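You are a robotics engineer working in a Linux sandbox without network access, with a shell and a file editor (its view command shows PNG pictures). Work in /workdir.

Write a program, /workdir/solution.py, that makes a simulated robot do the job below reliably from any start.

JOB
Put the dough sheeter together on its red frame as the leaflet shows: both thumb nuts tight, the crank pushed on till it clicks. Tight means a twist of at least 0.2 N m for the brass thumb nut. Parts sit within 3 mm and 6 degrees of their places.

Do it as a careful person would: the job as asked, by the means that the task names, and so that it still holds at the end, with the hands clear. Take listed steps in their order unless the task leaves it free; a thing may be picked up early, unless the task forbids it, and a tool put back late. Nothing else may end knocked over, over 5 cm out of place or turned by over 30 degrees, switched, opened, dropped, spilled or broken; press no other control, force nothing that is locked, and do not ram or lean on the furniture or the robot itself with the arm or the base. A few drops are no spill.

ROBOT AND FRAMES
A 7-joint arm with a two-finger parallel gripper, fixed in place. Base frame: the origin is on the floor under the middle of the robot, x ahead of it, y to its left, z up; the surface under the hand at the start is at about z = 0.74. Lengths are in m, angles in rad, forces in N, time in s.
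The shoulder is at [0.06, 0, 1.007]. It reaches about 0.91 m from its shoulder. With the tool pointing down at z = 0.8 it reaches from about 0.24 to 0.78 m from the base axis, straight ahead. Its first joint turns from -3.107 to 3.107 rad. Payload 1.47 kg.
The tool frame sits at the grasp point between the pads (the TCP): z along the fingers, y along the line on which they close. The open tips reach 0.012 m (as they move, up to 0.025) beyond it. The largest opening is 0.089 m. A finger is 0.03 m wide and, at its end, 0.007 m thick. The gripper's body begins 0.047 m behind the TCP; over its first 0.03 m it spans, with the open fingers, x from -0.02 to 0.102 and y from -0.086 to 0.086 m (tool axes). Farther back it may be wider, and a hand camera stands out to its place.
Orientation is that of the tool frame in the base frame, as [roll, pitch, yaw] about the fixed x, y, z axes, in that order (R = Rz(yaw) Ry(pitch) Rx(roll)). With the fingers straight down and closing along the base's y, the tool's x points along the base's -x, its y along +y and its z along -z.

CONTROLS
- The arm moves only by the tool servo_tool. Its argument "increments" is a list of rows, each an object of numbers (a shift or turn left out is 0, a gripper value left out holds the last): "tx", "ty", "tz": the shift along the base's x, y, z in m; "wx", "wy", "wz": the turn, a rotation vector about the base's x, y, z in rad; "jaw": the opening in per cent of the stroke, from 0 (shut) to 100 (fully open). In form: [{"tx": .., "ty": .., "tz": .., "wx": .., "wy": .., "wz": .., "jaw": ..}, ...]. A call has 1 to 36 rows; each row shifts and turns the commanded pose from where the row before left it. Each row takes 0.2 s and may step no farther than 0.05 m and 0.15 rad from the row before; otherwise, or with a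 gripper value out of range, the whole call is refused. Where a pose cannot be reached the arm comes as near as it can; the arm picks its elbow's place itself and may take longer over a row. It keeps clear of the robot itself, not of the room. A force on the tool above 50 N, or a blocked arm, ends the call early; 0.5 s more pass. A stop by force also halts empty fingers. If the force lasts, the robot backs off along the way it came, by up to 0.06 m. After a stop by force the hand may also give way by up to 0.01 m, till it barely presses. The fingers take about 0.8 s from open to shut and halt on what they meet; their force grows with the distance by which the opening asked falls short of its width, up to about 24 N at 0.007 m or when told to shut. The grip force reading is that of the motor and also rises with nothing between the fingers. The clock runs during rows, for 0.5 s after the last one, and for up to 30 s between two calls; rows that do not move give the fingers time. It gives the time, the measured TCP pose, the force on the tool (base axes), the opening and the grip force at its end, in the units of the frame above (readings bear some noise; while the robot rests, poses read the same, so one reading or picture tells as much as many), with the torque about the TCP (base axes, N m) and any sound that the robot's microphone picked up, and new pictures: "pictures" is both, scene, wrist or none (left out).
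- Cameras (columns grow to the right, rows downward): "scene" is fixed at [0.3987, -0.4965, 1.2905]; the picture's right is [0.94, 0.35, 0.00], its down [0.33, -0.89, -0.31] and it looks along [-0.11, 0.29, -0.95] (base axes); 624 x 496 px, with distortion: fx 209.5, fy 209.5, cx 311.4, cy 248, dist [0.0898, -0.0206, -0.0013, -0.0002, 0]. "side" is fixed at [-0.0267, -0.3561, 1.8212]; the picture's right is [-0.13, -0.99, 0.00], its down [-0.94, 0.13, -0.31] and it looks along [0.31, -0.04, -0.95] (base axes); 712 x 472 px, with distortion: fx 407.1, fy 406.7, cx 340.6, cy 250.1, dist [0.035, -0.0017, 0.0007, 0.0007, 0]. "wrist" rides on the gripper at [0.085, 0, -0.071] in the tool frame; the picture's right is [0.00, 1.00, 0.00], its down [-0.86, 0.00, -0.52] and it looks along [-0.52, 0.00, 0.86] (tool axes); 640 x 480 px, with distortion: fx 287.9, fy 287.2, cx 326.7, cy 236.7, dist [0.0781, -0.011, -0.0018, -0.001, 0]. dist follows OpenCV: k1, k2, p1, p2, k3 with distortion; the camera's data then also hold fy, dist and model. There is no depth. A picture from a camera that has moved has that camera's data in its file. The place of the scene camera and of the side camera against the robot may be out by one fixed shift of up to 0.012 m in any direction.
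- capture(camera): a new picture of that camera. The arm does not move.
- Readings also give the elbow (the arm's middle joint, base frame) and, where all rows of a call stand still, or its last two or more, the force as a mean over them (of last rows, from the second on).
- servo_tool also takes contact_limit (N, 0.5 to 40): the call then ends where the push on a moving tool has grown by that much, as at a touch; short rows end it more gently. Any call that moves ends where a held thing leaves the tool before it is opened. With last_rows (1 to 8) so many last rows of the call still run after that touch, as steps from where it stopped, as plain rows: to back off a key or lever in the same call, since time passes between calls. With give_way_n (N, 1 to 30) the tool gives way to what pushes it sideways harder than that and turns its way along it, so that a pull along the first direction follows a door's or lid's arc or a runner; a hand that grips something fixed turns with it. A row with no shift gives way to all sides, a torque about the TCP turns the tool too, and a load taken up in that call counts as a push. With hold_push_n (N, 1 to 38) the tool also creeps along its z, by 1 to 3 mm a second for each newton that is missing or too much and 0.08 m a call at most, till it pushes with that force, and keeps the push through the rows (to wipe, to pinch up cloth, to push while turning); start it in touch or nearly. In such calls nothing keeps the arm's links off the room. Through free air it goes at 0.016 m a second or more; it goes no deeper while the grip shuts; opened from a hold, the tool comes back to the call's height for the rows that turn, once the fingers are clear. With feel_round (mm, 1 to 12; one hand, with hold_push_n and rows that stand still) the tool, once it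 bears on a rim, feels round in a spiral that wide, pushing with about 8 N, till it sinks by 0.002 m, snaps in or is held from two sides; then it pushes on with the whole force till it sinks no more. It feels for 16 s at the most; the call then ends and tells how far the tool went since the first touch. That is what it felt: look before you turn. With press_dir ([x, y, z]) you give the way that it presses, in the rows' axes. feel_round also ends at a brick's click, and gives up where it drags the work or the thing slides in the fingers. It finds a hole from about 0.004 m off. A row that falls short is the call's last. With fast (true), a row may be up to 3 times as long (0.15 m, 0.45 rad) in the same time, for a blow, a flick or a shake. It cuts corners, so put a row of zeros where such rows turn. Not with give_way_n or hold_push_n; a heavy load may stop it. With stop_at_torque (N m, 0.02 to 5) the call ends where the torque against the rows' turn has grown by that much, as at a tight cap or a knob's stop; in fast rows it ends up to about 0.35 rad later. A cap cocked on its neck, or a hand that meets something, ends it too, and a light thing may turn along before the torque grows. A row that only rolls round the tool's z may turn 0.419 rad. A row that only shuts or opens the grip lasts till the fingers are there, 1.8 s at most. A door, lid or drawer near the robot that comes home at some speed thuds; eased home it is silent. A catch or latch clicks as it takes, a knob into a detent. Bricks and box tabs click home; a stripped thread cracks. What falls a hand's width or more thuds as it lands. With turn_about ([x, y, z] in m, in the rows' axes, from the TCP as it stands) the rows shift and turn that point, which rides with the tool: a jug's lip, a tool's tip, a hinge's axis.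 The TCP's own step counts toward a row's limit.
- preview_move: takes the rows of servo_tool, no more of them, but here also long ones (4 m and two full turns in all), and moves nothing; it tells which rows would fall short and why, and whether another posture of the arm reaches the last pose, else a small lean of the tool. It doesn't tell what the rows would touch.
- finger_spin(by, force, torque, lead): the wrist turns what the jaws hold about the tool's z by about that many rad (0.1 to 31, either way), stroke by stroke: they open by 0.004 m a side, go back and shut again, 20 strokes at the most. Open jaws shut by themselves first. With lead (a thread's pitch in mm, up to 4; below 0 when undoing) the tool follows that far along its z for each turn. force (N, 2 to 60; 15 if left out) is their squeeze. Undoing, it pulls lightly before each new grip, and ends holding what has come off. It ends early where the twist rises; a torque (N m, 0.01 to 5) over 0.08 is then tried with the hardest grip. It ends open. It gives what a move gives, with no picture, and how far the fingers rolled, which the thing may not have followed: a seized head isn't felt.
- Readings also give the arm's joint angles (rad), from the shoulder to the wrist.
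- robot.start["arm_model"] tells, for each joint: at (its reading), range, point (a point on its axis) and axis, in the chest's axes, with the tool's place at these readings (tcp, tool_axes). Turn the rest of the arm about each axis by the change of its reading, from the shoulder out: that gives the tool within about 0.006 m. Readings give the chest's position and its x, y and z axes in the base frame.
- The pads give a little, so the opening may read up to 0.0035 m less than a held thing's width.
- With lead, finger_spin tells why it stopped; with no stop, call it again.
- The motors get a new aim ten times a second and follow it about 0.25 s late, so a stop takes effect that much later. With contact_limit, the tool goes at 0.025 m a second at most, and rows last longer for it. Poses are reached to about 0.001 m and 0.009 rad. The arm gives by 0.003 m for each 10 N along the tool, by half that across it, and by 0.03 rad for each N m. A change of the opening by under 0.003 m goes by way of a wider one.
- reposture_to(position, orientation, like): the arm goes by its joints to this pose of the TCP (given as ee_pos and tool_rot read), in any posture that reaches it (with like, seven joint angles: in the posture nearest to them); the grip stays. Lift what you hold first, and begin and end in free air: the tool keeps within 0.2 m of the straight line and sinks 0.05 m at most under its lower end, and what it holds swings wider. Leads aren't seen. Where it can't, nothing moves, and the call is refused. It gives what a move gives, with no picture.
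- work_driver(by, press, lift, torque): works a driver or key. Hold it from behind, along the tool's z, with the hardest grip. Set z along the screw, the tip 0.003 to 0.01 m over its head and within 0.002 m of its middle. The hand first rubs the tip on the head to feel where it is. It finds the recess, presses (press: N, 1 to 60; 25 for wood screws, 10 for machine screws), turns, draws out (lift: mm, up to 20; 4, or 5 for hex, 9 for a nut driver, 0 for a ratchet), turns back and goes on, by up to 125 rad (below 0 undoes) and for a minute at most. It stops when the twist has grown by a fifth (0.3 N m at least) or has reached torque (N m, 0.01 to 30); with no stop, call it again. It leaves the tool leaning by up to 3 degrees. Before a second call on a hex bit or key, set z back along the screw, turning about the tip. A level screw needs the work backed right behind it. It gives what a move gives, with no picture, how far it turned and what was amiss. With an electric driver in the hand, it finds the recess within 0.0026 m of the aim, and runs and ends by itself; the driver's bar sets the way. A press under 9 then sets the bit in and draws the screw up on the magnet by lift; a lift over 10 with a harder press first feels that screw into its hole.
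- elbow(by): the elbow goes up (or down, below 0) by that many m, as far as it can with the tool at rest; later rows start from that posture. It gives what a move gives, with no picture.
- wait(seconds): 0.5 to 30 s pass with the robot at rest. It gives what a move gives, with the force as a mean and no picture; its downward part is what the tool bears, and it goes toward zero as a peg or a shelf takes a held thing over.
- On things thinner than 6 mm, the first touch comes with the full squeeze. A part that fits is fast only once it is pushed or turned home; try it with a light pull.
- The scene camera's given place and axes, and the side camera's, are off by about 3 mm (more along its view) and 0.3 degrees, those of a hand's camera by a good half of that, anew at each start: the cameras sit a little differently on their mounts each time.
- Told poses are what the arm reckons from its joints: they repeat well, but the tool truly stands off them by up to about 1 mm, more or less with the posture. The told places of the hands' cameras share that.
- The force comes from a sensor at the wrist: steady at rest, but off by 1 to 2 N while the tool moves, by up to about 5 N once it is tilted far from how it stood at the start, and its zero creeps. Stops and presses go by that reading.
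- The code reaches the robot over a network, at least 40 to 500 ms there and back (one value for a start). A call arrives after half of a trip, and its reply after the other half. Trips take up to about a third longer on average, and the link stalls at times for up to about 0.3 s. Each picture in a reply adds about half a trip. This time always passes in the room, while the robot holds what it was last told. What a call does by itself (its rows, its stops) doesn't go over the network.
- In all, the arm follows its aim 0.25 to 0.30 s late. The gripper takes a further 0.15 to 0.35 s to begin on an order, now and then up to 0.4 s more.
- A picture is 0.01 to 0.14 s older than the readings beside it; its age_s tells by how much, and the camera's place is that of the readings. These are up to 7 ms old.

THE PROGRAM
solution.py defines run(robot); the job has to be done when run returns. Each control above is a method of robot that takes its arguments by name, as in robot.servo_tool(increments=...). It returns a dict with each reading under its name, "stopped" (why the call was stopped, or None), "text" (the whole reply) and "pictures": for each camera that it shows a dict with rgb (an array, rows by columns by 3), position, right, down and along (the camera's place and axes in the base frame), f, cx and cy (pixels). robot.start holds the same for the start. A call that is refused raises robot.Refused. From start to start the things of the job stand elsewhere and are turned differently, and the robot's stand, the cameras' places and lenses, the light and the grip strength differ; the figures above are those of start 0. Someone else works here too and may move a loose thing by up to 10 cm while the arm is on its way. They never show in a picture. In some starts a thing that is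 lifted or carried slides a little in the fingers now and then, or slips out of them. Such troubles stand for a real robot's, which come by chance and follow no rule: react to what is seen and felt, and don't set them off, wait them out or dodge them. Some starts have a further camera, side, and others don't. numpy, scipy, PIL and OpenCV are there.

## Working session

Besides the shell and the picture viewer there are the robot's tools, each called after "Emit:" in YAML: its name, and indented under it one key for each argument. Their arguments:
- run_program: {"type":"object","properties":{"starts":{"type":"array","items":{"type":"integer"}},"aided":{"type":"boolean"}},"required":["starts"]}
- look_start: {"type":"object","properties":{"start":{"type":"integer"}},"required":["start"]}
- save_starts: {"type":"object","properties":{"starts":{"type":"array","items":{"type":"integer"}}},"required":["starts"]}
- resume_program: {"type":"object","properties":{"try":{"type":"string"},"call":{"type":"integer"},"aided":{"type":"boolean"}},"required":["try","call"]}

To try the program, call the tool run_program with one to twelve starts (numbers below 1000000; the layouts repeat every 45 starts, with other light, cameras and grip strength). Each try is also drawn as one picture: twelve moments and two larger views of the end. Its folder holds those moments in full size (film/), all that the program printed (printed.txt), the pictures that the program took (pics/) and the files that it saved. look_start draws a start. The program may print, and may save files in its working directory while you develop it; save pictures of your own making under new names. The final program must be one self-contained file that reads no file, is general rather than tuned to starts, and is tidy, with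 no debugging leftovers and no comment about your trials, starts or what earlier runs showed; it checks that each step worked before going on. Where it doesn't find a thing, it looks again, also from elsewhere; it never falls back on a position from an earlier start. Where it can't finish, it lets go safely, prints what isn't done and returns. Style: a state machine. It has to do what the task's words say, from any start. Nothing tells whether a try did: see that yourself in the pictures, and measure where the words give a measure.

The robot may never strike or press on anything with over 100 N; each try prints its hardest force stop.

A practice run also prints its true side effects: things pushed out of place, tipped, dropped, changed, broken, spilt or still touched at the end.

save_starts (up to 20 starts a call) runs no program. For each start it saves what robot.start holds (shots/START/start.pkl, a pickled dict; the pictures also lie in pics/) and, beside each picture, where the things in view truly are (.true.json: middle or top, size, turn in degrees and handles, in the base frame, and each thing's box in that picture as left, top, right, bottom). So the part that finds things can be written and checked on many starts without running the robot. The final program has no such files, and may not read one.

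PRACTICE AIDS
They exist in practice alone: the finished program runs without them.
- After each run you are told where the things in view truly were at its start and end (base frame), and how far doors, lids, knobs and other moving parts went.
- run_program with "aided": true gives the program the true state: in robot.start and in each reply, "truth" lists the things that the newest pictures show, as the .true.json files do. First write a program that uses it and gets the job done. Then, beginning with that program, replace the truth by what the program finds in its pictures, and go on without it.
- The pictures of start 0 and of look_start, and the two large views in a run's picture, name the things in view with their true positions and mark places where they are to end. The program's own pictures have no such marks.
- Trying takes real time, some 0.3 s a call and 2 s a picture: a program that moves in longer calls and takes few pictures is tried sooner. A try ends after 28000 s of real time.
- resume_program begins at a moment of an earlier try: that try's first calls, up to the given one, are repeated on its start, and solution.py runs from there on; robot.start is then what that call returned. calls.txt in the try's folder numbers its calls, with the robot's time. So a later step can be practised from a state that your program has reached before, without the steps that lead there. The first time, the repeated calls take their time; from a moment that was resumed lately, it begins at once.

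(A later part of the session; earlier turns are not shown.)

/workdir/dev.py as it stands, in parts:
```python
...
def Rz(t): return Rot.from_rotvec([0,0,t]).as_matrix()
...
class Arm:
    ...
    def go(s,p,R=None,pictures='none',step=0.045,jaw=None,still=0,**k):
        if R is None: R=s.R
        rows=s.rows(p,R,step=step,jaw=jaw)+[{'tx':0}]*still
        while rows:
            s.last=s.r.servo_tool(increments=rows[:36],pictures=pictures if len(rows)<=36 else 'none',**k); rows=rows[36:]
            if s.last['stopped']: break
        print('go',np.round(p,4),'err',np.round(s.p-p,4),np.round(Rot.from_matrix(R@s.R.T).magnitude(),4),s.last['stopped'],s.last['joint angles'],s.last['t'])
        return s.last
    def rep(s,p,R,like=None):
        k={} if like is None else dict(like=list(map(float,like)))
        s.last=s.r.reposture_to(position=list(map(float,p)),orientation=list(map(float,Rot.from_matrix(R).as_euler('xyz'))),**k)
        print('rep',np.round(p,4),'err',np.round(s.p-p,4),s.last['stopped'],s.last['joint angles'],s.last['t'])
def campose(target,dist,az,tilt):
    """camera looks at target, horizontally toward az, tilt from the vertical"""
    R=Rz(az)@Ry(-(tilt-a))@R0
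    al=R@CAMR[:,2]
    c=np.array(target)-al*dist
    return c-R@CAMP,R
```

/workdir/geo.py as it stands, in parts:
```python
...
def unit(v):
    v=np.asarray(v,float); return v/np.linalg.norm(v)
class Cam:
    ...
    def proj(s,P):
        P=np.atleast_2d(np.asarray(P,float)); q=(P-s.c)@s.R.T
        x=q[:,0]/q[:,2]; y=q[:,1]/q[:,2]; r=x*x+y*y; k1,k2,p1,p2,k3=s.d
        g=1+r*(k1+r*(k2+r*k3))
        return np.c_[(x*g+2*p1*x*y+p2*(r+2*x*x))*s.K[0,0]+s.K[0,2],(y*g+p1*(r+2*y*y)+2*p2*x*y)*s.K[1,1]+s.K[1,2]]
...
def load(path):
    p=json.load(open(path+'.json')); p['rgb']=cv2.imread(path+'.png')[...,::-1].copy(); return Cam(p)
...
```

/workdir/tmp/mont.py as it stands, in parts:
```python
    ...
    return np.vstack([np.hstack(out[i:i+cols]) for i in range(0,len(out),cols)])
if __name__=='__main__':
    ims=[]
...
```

View /workdir/tmp/a.png

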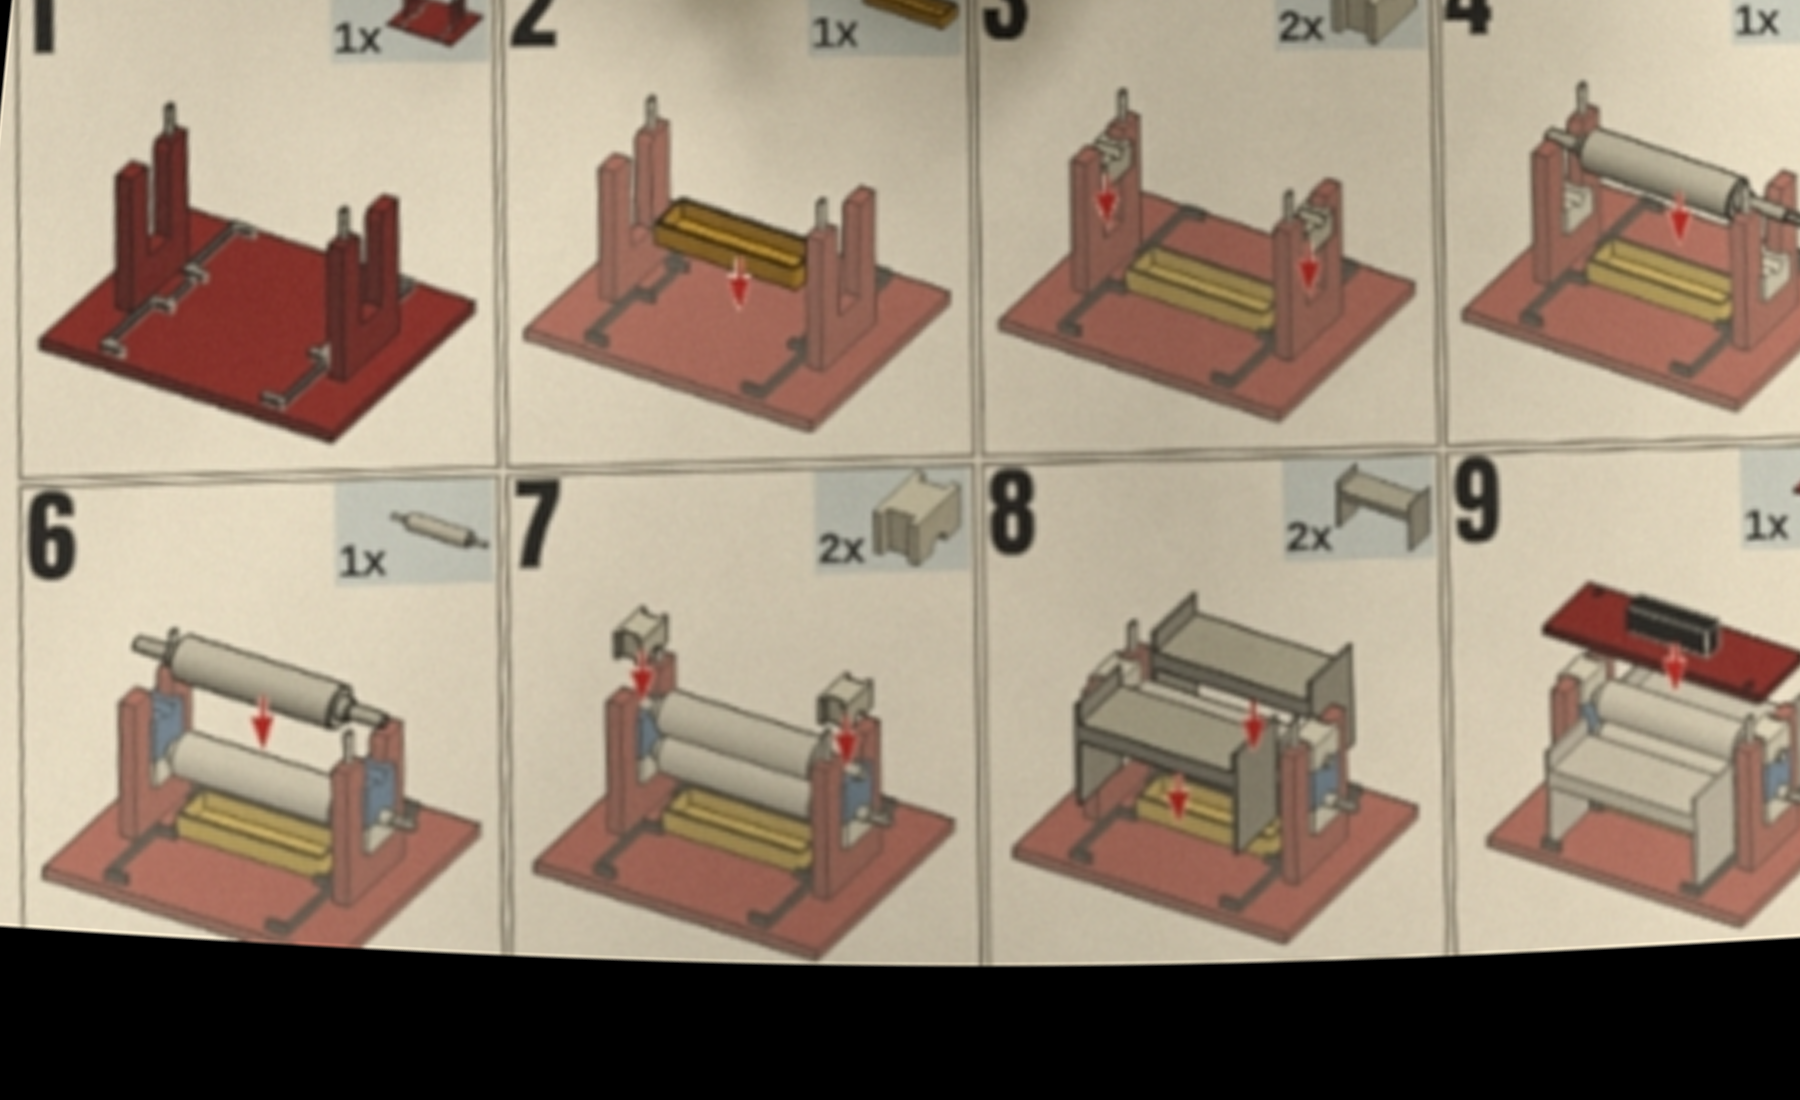

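View /workdir/tmp/b.png

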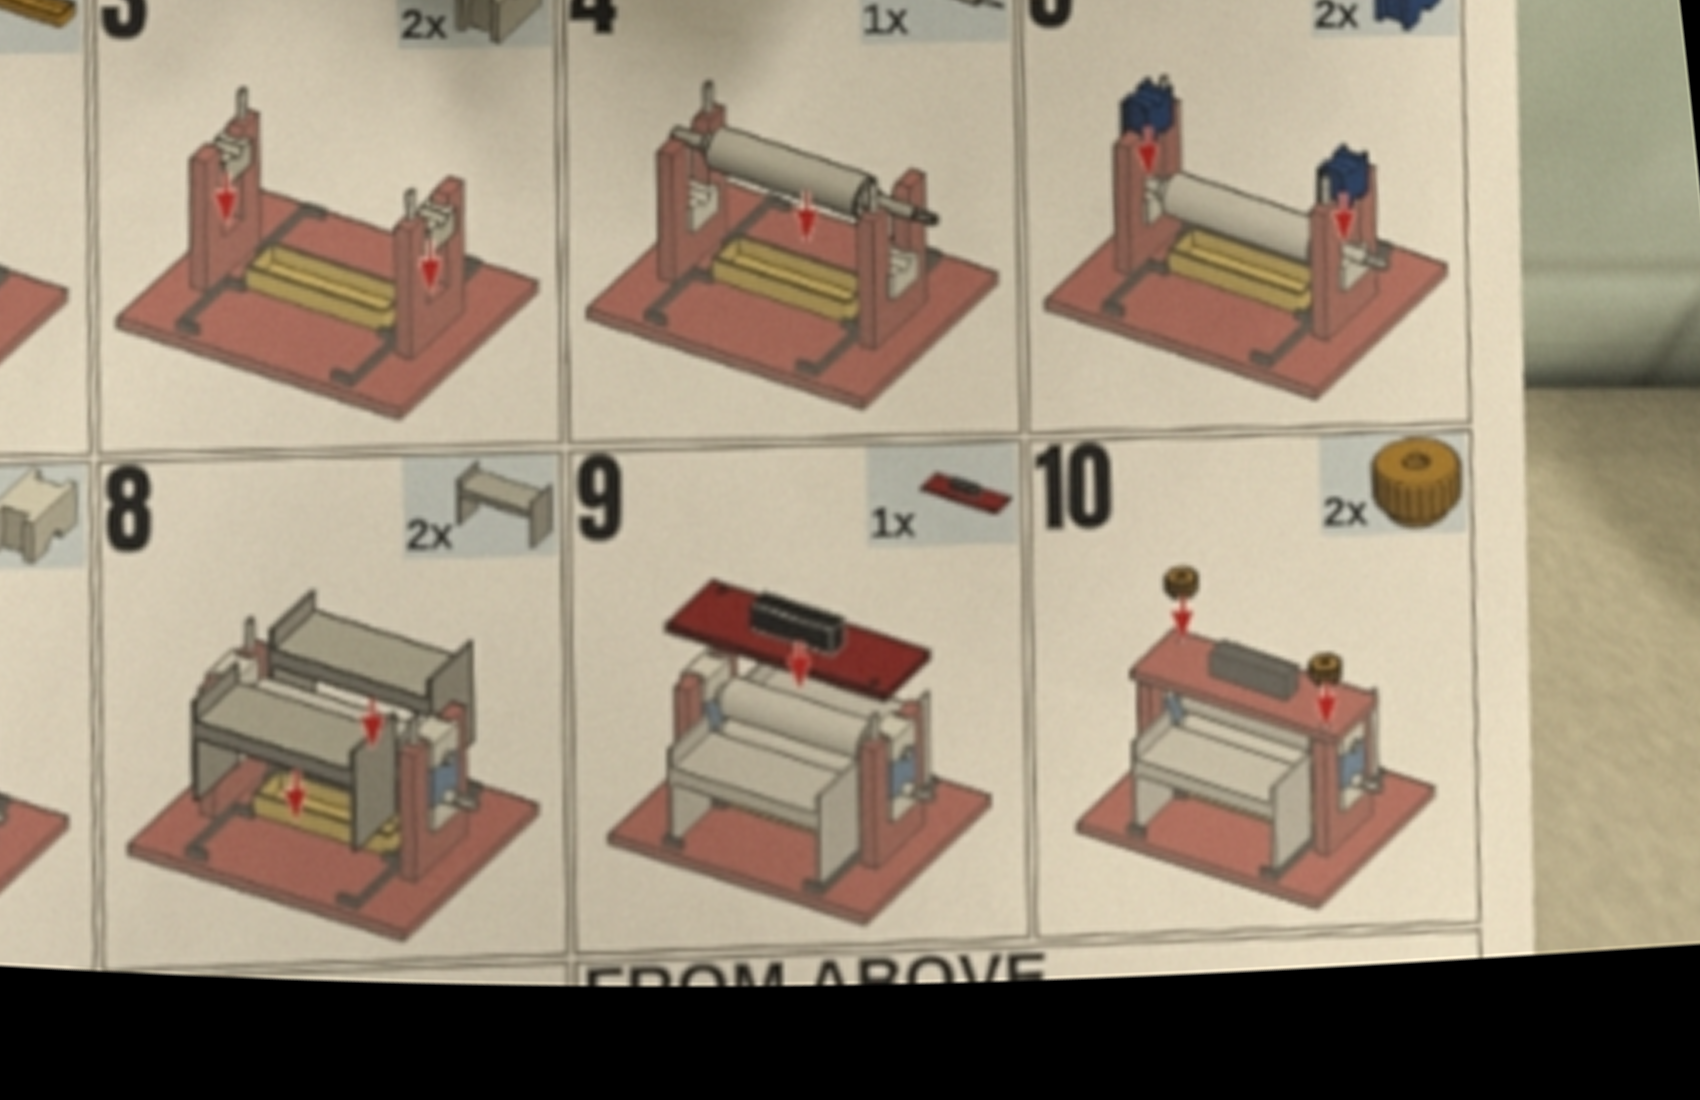

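View /workdir/tmp/c.png

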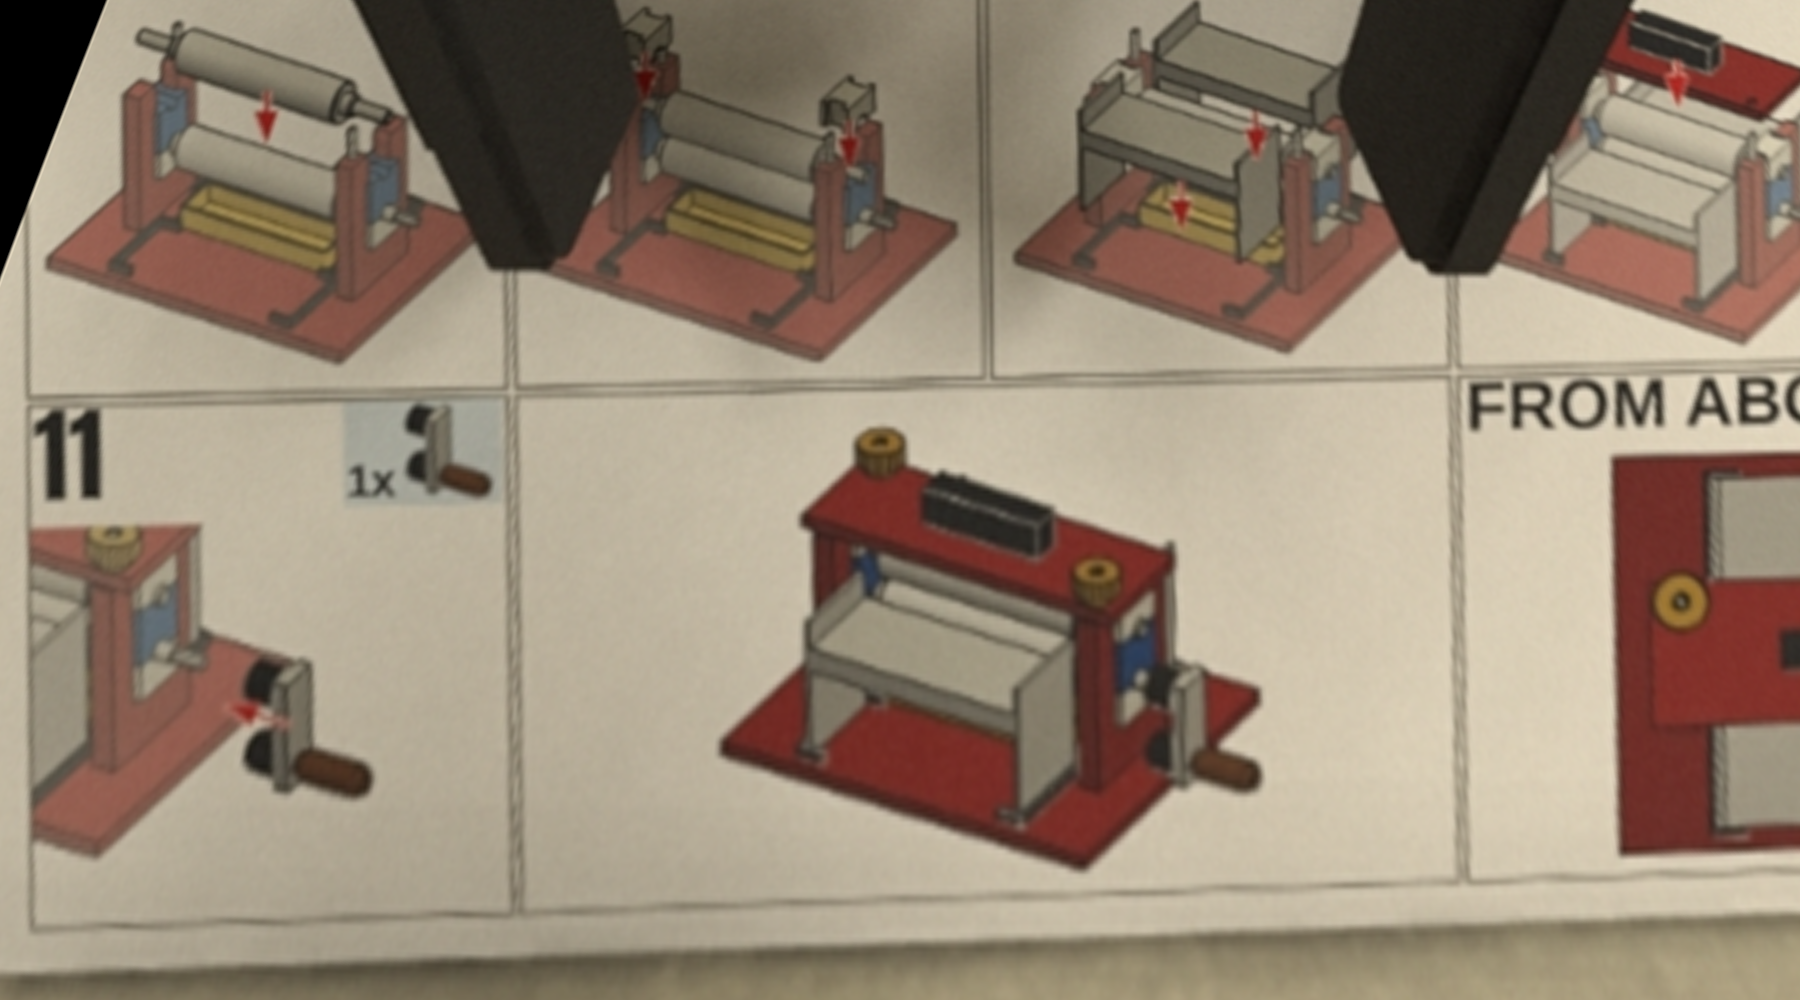

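```bash
cd /workdir; cat >> dev.py <<'E'
class Kin:
    def __init__(s,start):
        m=start['arm_model']; s.q0=np.array(m['at']); s.rng=np.array(m['range'])
        C=np.array(start['chest axes']).T; c=np.array(start['chest position'])
        s.pt=np.array(m['point'])@C.T+c; s.ax=np.array([unit(x) for x in m['axis']])@C.T
        s.tcp=C@np.array(m['tcp'])+c; s.Rt=C@np.array(m['tool_axes']).T
    def fk(s,q):
        R=np.eye(3); t=np.zeros(3); P=[];A=[]
        for i in range(7):
            P.append(R@s.pt[i]+t); A.append(R@s.ax[i])
            Ri=cv2.Rodrigues(s.ax[i]*(q[i]-s.q0[i]))[0]
            t=R@(s.pt[i]-Ri@s.pt[i])+t; R=R@Ri
        return R@s.tcp+t,R@s.Rt,np.array(P),np.array(A)
    def ik(s,p,R,q=None):
        az=np.arctan2(p[1],p[0]-0.06)
        if q is None:
            yaw=np.arctan2(R[1,0],R[0,0])
            q=np.array([az,0.2,0,1.5,0,1.3,(az-yaw+np.pi)%(2*np.pi)-np.pi])
        q=np.array(q,float)
        for _ in range(100):
            t,Q,P,A=s.fk(q)
            e=np.r_[p-t,0.3*Rot.from_matrix(R@Q.T).as_rotvec()]
            if np.linalg.norm(e)<1e-5: break
            J=np.r_[np.cross(A,t-P).T,0.3*A.T]
            d=J.T@np.linalg.solve(J@J.T+1e-4*np.eye(6),e)
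            q=np.clip(q+d*min(1,0.3/np.abs(d).max()),s.rng[:,0],s.rng[:,1])
        return q,np.linalg.norm(e)
E
cat > solution.py <<'E'
import sys; sys.path.insert(0,'/workdir')
from dev import *
def run(robot):
    A=Arm(robot); K=Kin(robot.start)
    T={}
    for i,t in enumerate(robot.start['truth']): print(i,t)
    targets=[('white',(0.026,-0.66,0.75),41,0.125),('whitedown',(0.048,-0.552,0.75),-166,0.125),('blue',(-0.017,-0.471,0.756),35,0.125),('crank',(0.128,-0.631,0.771),-21,0.14),
      ('nut',(0.23,-0.469,0.748),0,0.125),('tray',(0.275,-0.341,0.749),60,0.14),('bridge',(0.242,-0.724,0.755),-122,0.15),('table',(0.572,0.006,0.79),-25,0.15),('roll',(0.69,-0.16,0.763),-59,0.15),('frame',(0.467,-0.375,0.80),-147,0.22)]
    for name,c,yaw,d in targets:
        az0=np.arctan2(c[1],c[0]-0.06)
        azs=[np.radians(yaw)+k*np.pi/2 for k in range(4)]+[np.radians(yaw)+np.pi/4,np.radians(yaw)+np.pi*1.25]
        rel=sorted([(x-az0-np.pi+np.pi)%(2*np.pi)-np.pi for x in azs])
        rel=np.clip(rel,-2.8,2.8)
        p,R=campose(c,d,az0+np.pi+rel[0],a)
        up=A.p; up[2]=1.0; A.go(up)
        pu=p.copy(); pu[2]=1.0
        A.rep(pu,R,K.ik(pu,R)[0])
        for r in rel:
            p,R=campose(c,d,az0+np.pi+r,a)
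            print(name,r)
            A.go(p,R,pictures='wrist',still=2)
E
```

```text
(no output)
```

Emit:
run_program:
  starts: [0]
  aided: true

```text
start 0: the program crashed; ended at 136 s after 50 calls; force stops 0; side effects: none; picture: runs/004_start0/film.png
truly, at the start (base frame, m): sheeter frame middle [0.467, -0.375, 0.81], turned -147.0 degrees; crumb tray middle [0.275, -0.341, 0.749], turned 60.0 degrees; long drive roller middle [0.671, -0.132, 0.763], turned -59.0 degrees; short roller middle [0.718, -0.188, 0.763], turned -59.0 degrees; white bearing block middle [0.388, -0.583, 0.75], turned 32.0 degrees; white bearing block middle [0.279, -0.518, 0.75], turned -100.0 degrees; blue gap block middle [0.247, -0.202, 0.756], turned 46.0 degrees; feed table middle [0.374, -0.157, 0.781], turned 170.0 degrees; white bearing block middle [0.026, -0.66, 0.75], turned 41.0 degrees; white bearing block middle [0.048, -0.552, 0.75], turned -166.0 degrees; blue gap block middle [-0.017, -0.471, 0.756], turned 35.0 degrees; feed table middle [0.572, 0.006, 0.781], turned -25.0 degrees; top bridge middle [0.242, -0.724, 0.755], turned -122.0 degrees; brass thumb nut middle [0.23, -0.469, 0.748], turned -41.0 degrees; brass thumb nut middle [0.2, -0.398, 0.748], turned -47.0 degrees; crank middle [0.128, -0.631, 0.771], turned -21.0 degrees
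truly, at the end (base frame, m): sheeter frame middle [0.467, -0.375, 0.81], turned -147.0 degrees; crumb tray middle [0.275, -0.341, 0.749], turned 60.0 degrees; long drive roller middle [0.671, -0.132, 0.763], turned -59.0 degrees; short roller middle [0.718, -0.188, 0.763], turned -59.0 degrees; white bearing block middle [0.388, -0.583, 0.75], turned 32.0 degrees; white bearing block middle [0.279, -0.518, 0.75], turned -100.0 degrees; blue gap block middle [0.247, -0.202, 0.756], turned 46.0 degrees; feed table middle [0.374, -0.157, 0.781], turned 170.0 degrees; white bearing block middle [0.026, -0.66, 0.75], turned 41.0 degrees; white bearing block middle [0.048, -0.552, 0.75], turned -166.0 degrees; blue gap block middle [-0.017, -0.471, 0.756], turned 35.0 degrees; feed table middle [0.572, 0.006, 0.781], turned -25.0 degrees; top bridge middle [0.242, -0.724, 0.755], turned -122.0 degrees; brass thumb nut middle [0.23, -0.469, 0.748], turned -41.0 degrees; brass thumb nut middle [0.2, -0.398, 0.748], turned -47.0 degrees; crank middle [0.128, -0.631, 0.771], turned -21.0 degrees
.349, 0.661, -1.011] 105.7
nut 2.008451059461356
go [ 0.2155 -0.4835  0.784 ] err [-0.0008  0.0006 -0.0004] 0.0026 None [-1.887, 0.496, 0.648, 2.077, -0.459, 0.707, -1.724] 108.0
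nut 2.793849222858804
go [ 0.23   -0.4894  0.784 ] err [ 0.0006 -0.0008  0.0006] 0.0026 None [-1.972, 0.592, 0.787, 2.011, -0.599, 0.784, -2.398] 110.2
go [ 0.2306 -0.4902  1.    ] err [-0.0001  0.0003  0.0002] 0.0046 None [-2.187, 0.269, 1.068, 1.766, -0.253, 1.251, -2.623] 111.9
rep [ 0.286  -0.3473  1.    ] err [-0.0001  0.0003  0.    ] None [-1.012, -0.204, 0.019, 2.162, 0.003, 1.183, 2.665] 118.6
tray -2.656938651819063
go [ 0.286  -0.3473  0.7979] err [-0.0003  0.0001  0.0001] 0.0056 None [-0.988, 0.124, -0.005, 2.447, -0.003, 0.572, 2.681] 120.6
tray -1.0861423250241664
go [ 0.2813 -0.33    0.7979] err [-0.0003 -0.0012  0.0005] 0.0038 None [-1.045, 0.08, 0.063, 2.503, -0.009, 0.562, 1.119] 124.0
tray -0.30074416162671813
go [ 0.2717 -0.3287  0.7979] err [ 0.0005  0.0001 -0.0002] 0.0052 None [-1.072, 0.063, 0.075, 2.527, -0.012, 0.555, 0.318] 126.3
tray 0.4846540017707297
go [ 0.264  -0.3347  0.7979] err [-0.0003  0.0002 -0.0003] 0.0093 None [-1.103, 0.065, 0.077, 2.527, 0.002, 0.553, -0.499] 128.5
tray 2.0554503285656267
go [ 0.2687 -0.352   0.7979] err [-0.0001 -0.0003 -0.0002] 0.0071 None [-1.293, 0.113, 0.253, 2.466, -0.047, 0.564, -2.056] 132.0
tray 2.8
go [ 0.2778 -0.3534  0.7979] err [-0.0004 -0.0001 -0.0003] 0.0064 None [-1.325, 0.134, 0.298, 2.442, -0.066, 0.574, -2.759] 134.3
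go [ 0.2774 -0.3535  1.    ] err [0.0005 0.     0.0003] 0.0028 None [-1.375, -0.213, 0.328, 2.159, 0.077, 1.187, -2.871] 135.9
Traceback (most recent call last):
  File "solution.py", line 17, in run
    A.rep(pu,R,K.ik(pu,R)[0])
    ~~~~~^^^^^^^^^^^^^^^^^^^^
  File "/workdir/dev.py", line 33, in rep
    s.last=s.r.reposture_to(position=list(map(float,p)),orientation=list(map(float,Rot.from_matrix(R).as_euler('xyz'))),**k)
           ~~~~~~~~~~~~~~~~^^^^^^^^^^^^^^^^^^^^^^^^^^^^^^^^^^^^^^^^^^^^^^^^^^^^^^^^^^^^^^^^^^^^^^^^^^^^^^^^^^^^^^^^^^^^^^^^^
Refused: it found no way there; nothing moved
```

```bash
cd /workdir; cat > tmp/crop.py <<'E'
import sys; sys.path.insert(0,'/workdir')
from geo import *
import glob
def crops(fs,c,half,out,cols=3,S=600):
    ims=[]
    for f in fs:
        cam=load(f[:-4]); u=cam.proj(c)[0]; r=half*cam.K[0,0]/((np.array(c)-cam.c)@cam.R[2])
        k=S/(2*r); M=np.array([[-k,0,S/2+k*u[0]],[0,-k,S/2+k*u[1]]])
        im=cv2.warpAffine(cam.rgb,M,(S,S),flags=cv2.INTER_CUBIC)
        cv2.putText(im,f.split('/')[-1][:3],(5,25),0,0.8,(255,255,0),2); ims.append(im)
    while len(ims)%cols: ims.append(ims[0]*0)
    cv2.imwrite(out,np.vstack([np.hstack(ims[i:i+cols]) for i in range(0,len(ims),cols)])[...,::-1])
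if __name__=='__main__':
    fs=sorted(glob.glob('runs/004_start0/pics/*wrist.png'))[1:]
    print(len(fs))
    crops(fs[0:6],(0.026,-0.66,0.75),0.028,'tmp/a.png',S=500)
    crops(fs[6:12],(0.048,-0.552,0.75),0.028,'tmp/b.png',S=500)
    crops(fs[12:18],(-0.017,-0.471,0.756),0.03,'tmp/c.png',S=500)
    crops(fs[18:24],(0.128,-0.631,0.771),0.05,'tmp/d.png',S=500)
    crops(fs[24:30],(0.23,-0.469,0.748),0.022,'tmp/e.png',S=400)
    crops(fs[30:36],(0.275,-0.341,0.749),0.07,'tmp/f.png',S=500)
E
python3 tmp/crop.py
```

```text
36
```

View /workdir/tmp/a.png

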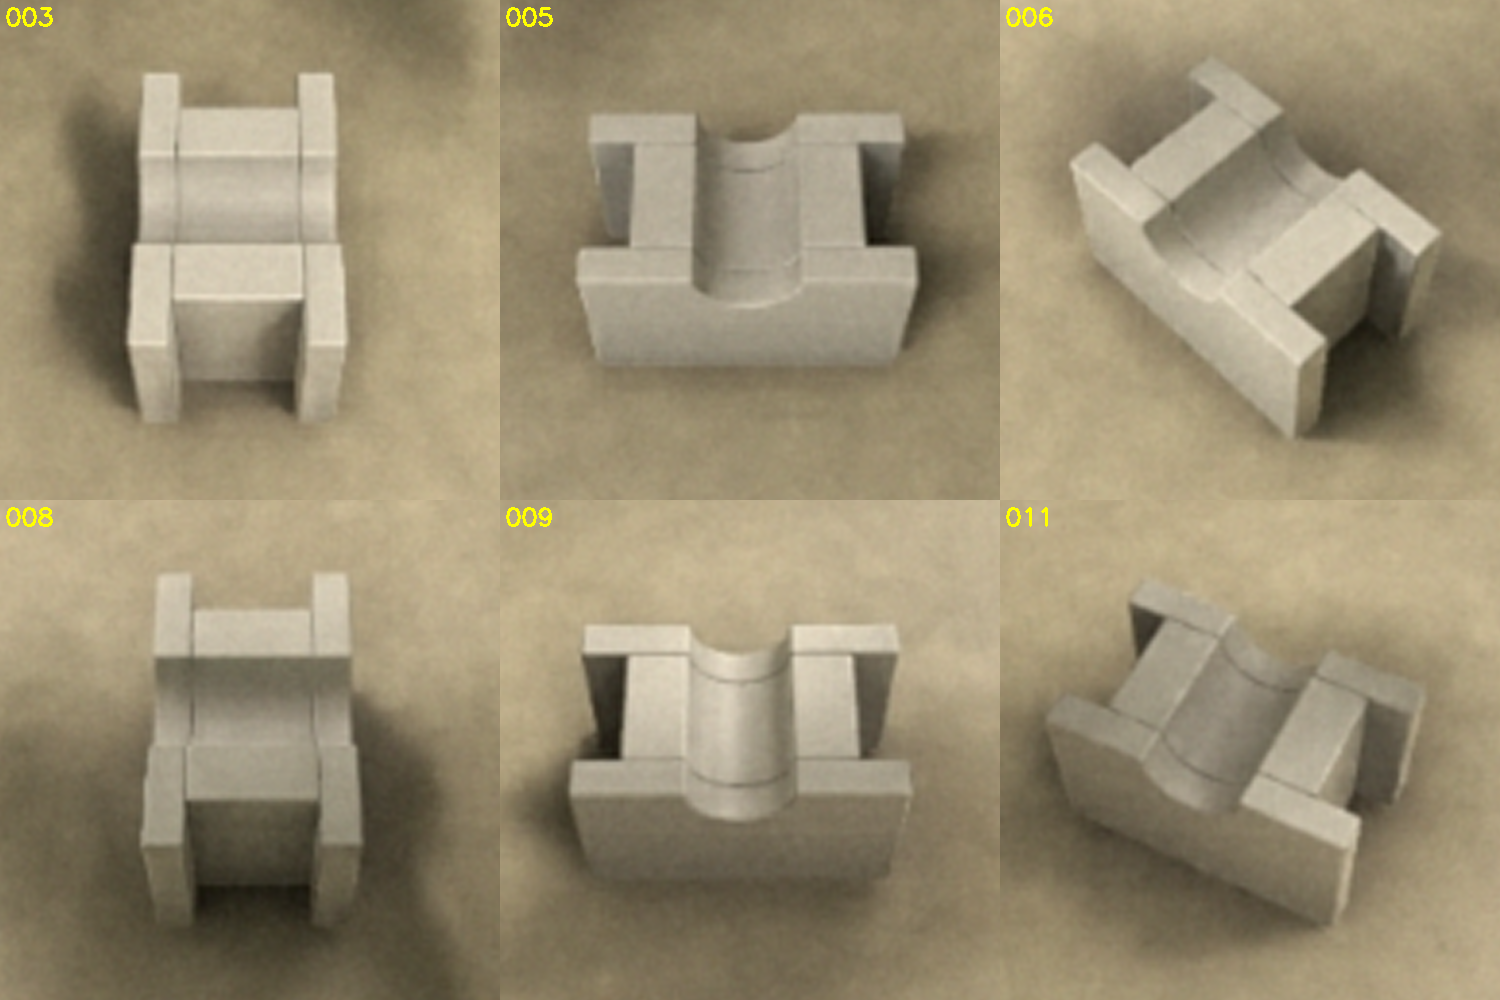

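View /workdir/tmp/b.png

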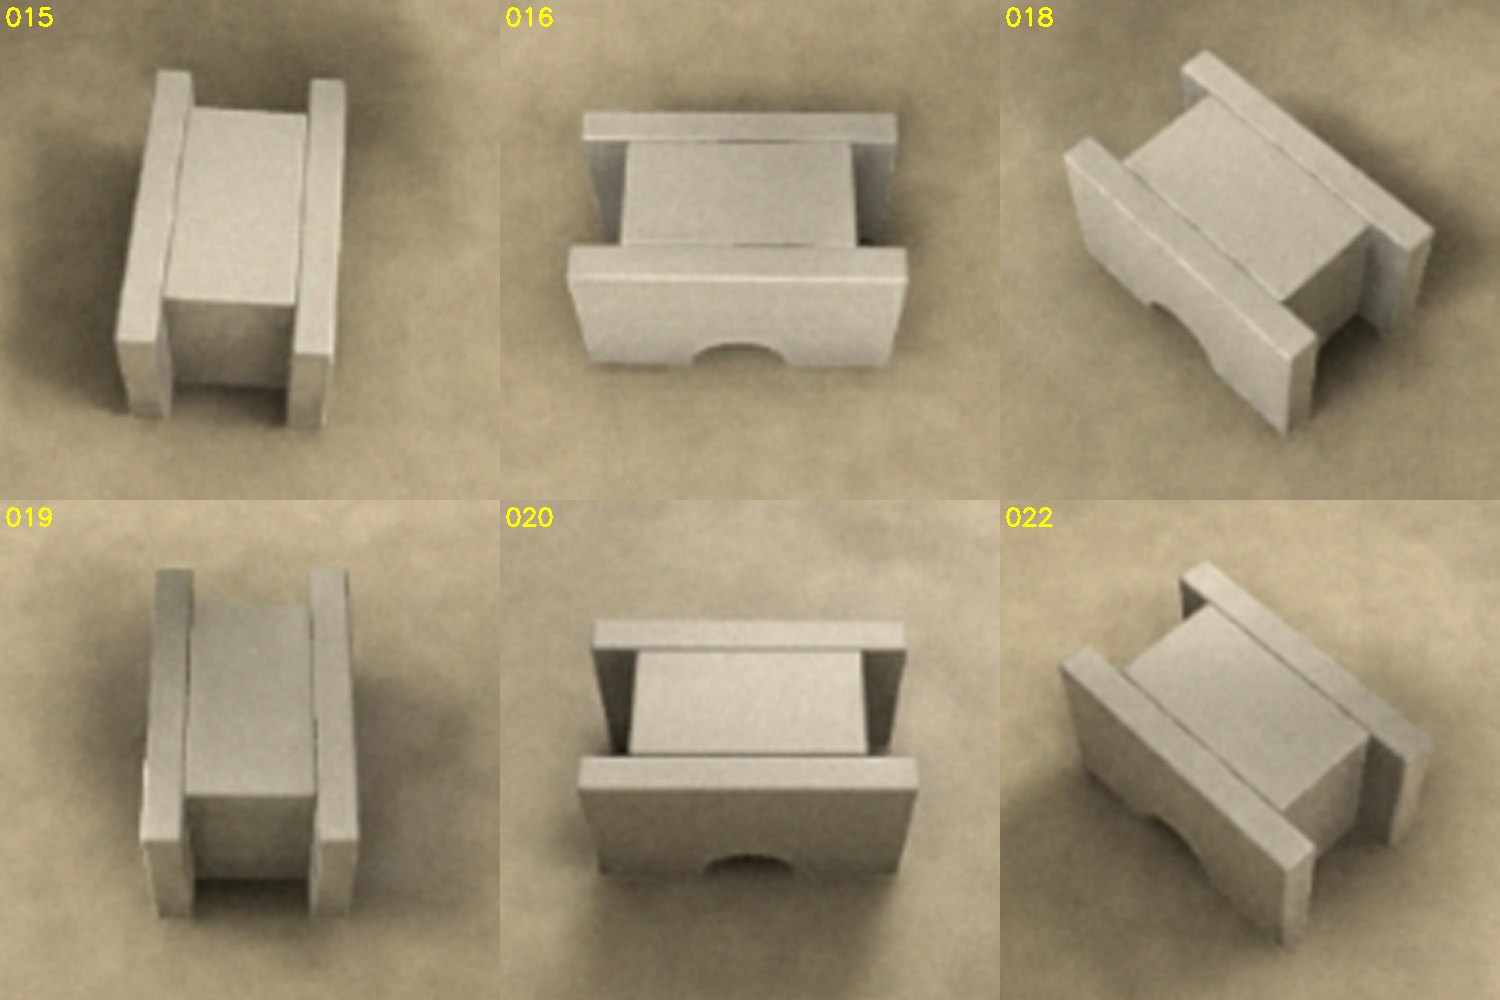

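View /workdir/tmp/c.png

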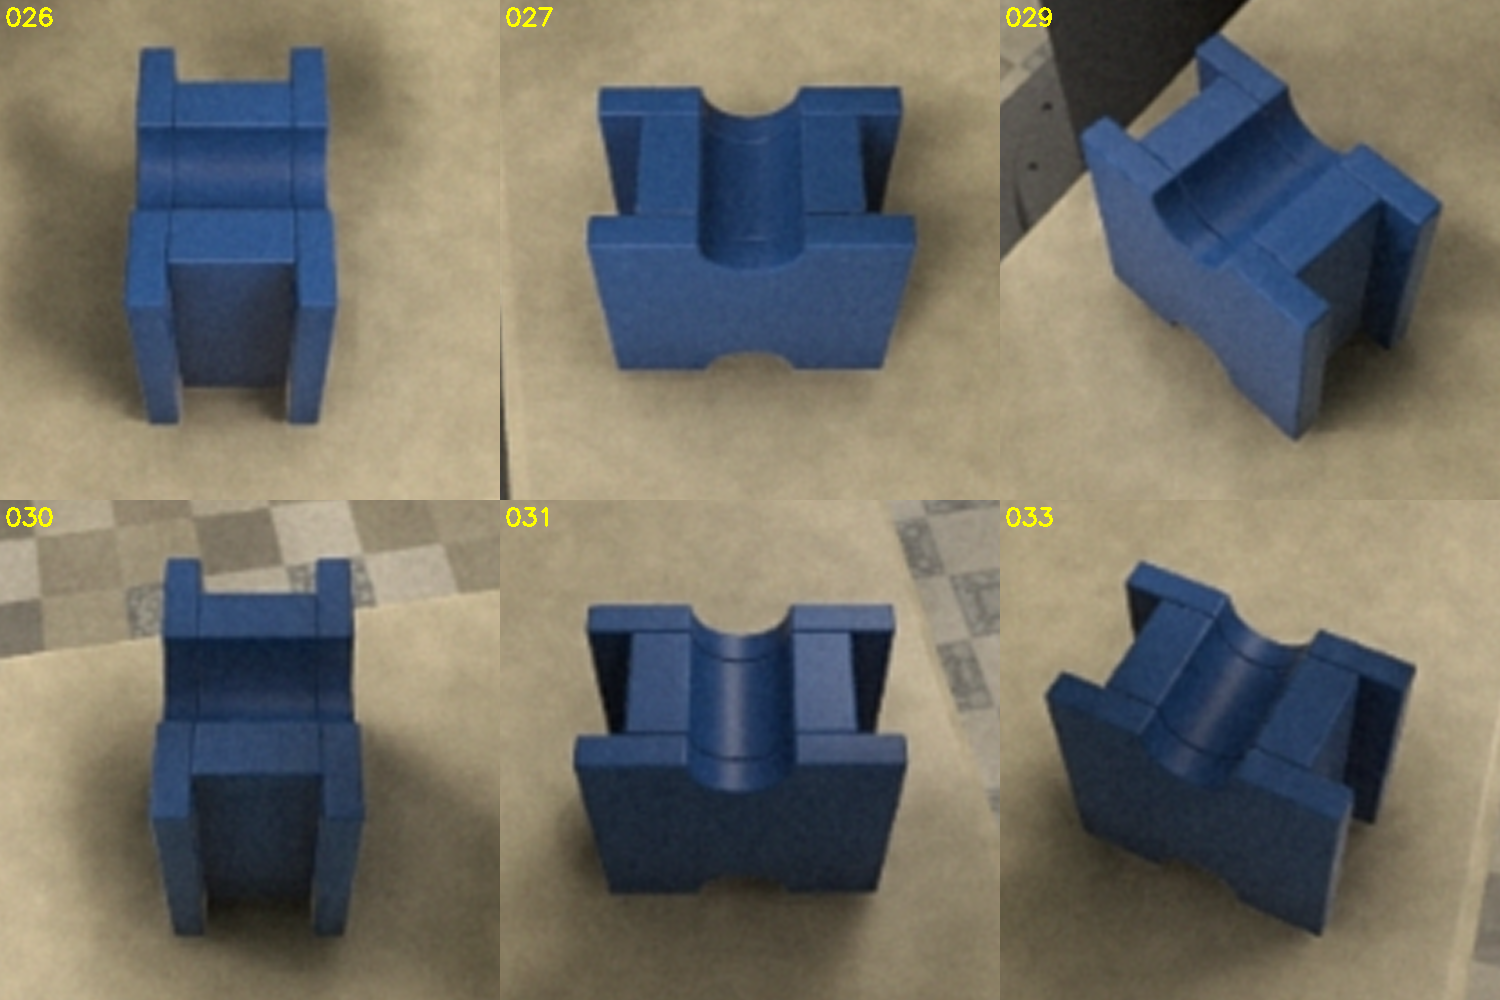

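View /workdir/tmp/d.png

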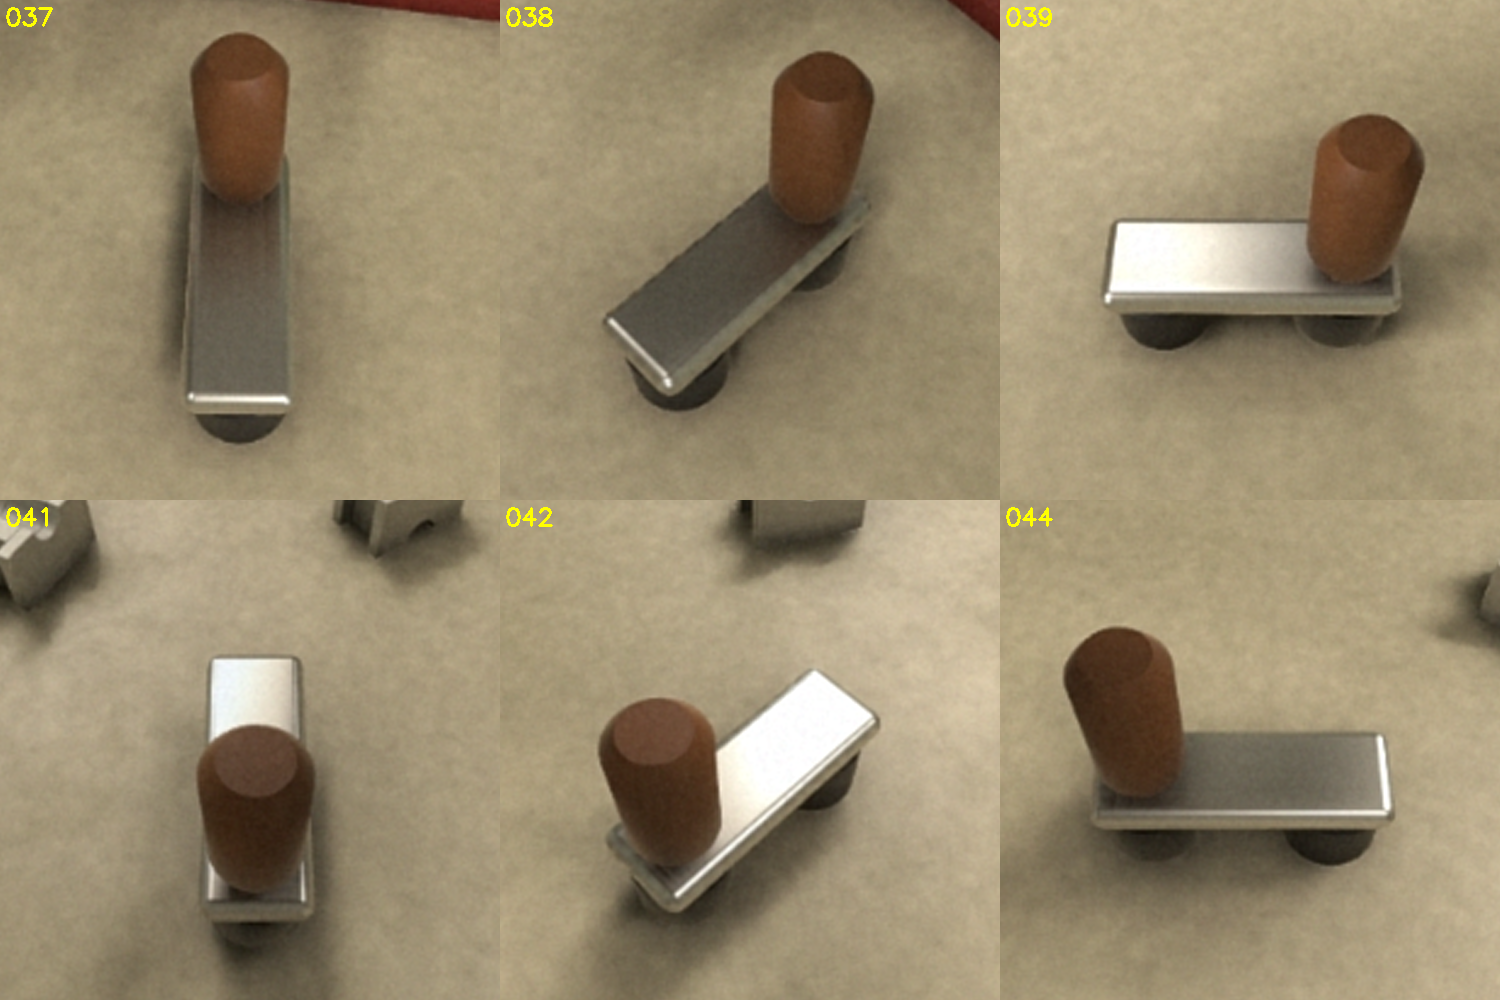

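```bash
cd /workdir; cat > solution.py <<'E'
import sys; sys.path.insert(0,'/workdir')
from dev import *
def run(robot):
    A=Arm(robot); K=Kin(robot.start)
    targets=[('table',(0.572,0.006,0.79),-25,0.16),('roll',(0.69,-0.16,0.763),-59,0.16),('frame',(0.467,-0.375,0.79),-147,0.22),('bridge',(0.242,-0.724,0.755),-122,0.15)]
    for name,c,yaw,d in targets:
        az0=np.arctan2(c[1],c[0]-0.06)
        azs=[np.radians(yaw)+k*np.pi/2 for k in range(4)]+[np.radians(yaw)+np.pi/4,np.radians(yaw)+np.pi*1.25]
        rel=sorted([(x-az0-np.pi+np.pi)%(2*np.pi)-np.pi for x in azs])
        rel=np.clip(rel,-2.8,2.8)
        if A.last['joint angles'][6]<0: rel=rel[::-1]
        p,R=campose(c,d,az0+np.pi+rel[0],a)
        up=A.p; up[2]=0.93; A.go(up)
        pu=p.copy(); pu[2]=0.93
        try: A.rep(pu,R,K.ik(pu,R)[0])
        except robot.Refused as e: print(e); A.go(pu,R)
        for r in rel:
            p,R=campose(c,d,az0+np.pi+r,a)
            print(name,r)
            A.go(p,R,pictures='wrist',still=2)
        if name=='frame':
            F=Rz(np.radians(yaw))
            for r in rel[::-1]:
              for k in ([0.07,0,0],[-0.07,0,0],[0,0.07,0],[0,-0.07,0]):
                if abs(np.sin(2*(az0+np.pi+r-np.radians(yaw))))>0.5: continue
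                p,R=campose(np.array(c)+F@k+[0,0,0.06],0.145,az0+np.pi+r,a)
                print(name,r,k)
                A.go(p,R,pictures='wrist',still=2)
E
python3 -c "
import cv2,numpy as np
a=cv2.imread('tmp/e.png');b=cv2.imread('tmp/f.png');cv2.imwrite('tmp/e2.png',np.vstack([cv2.resize(a,(1200,800))[:400],cv2.resize(b,(1200,800))]))"
```

```text
(no output)
```

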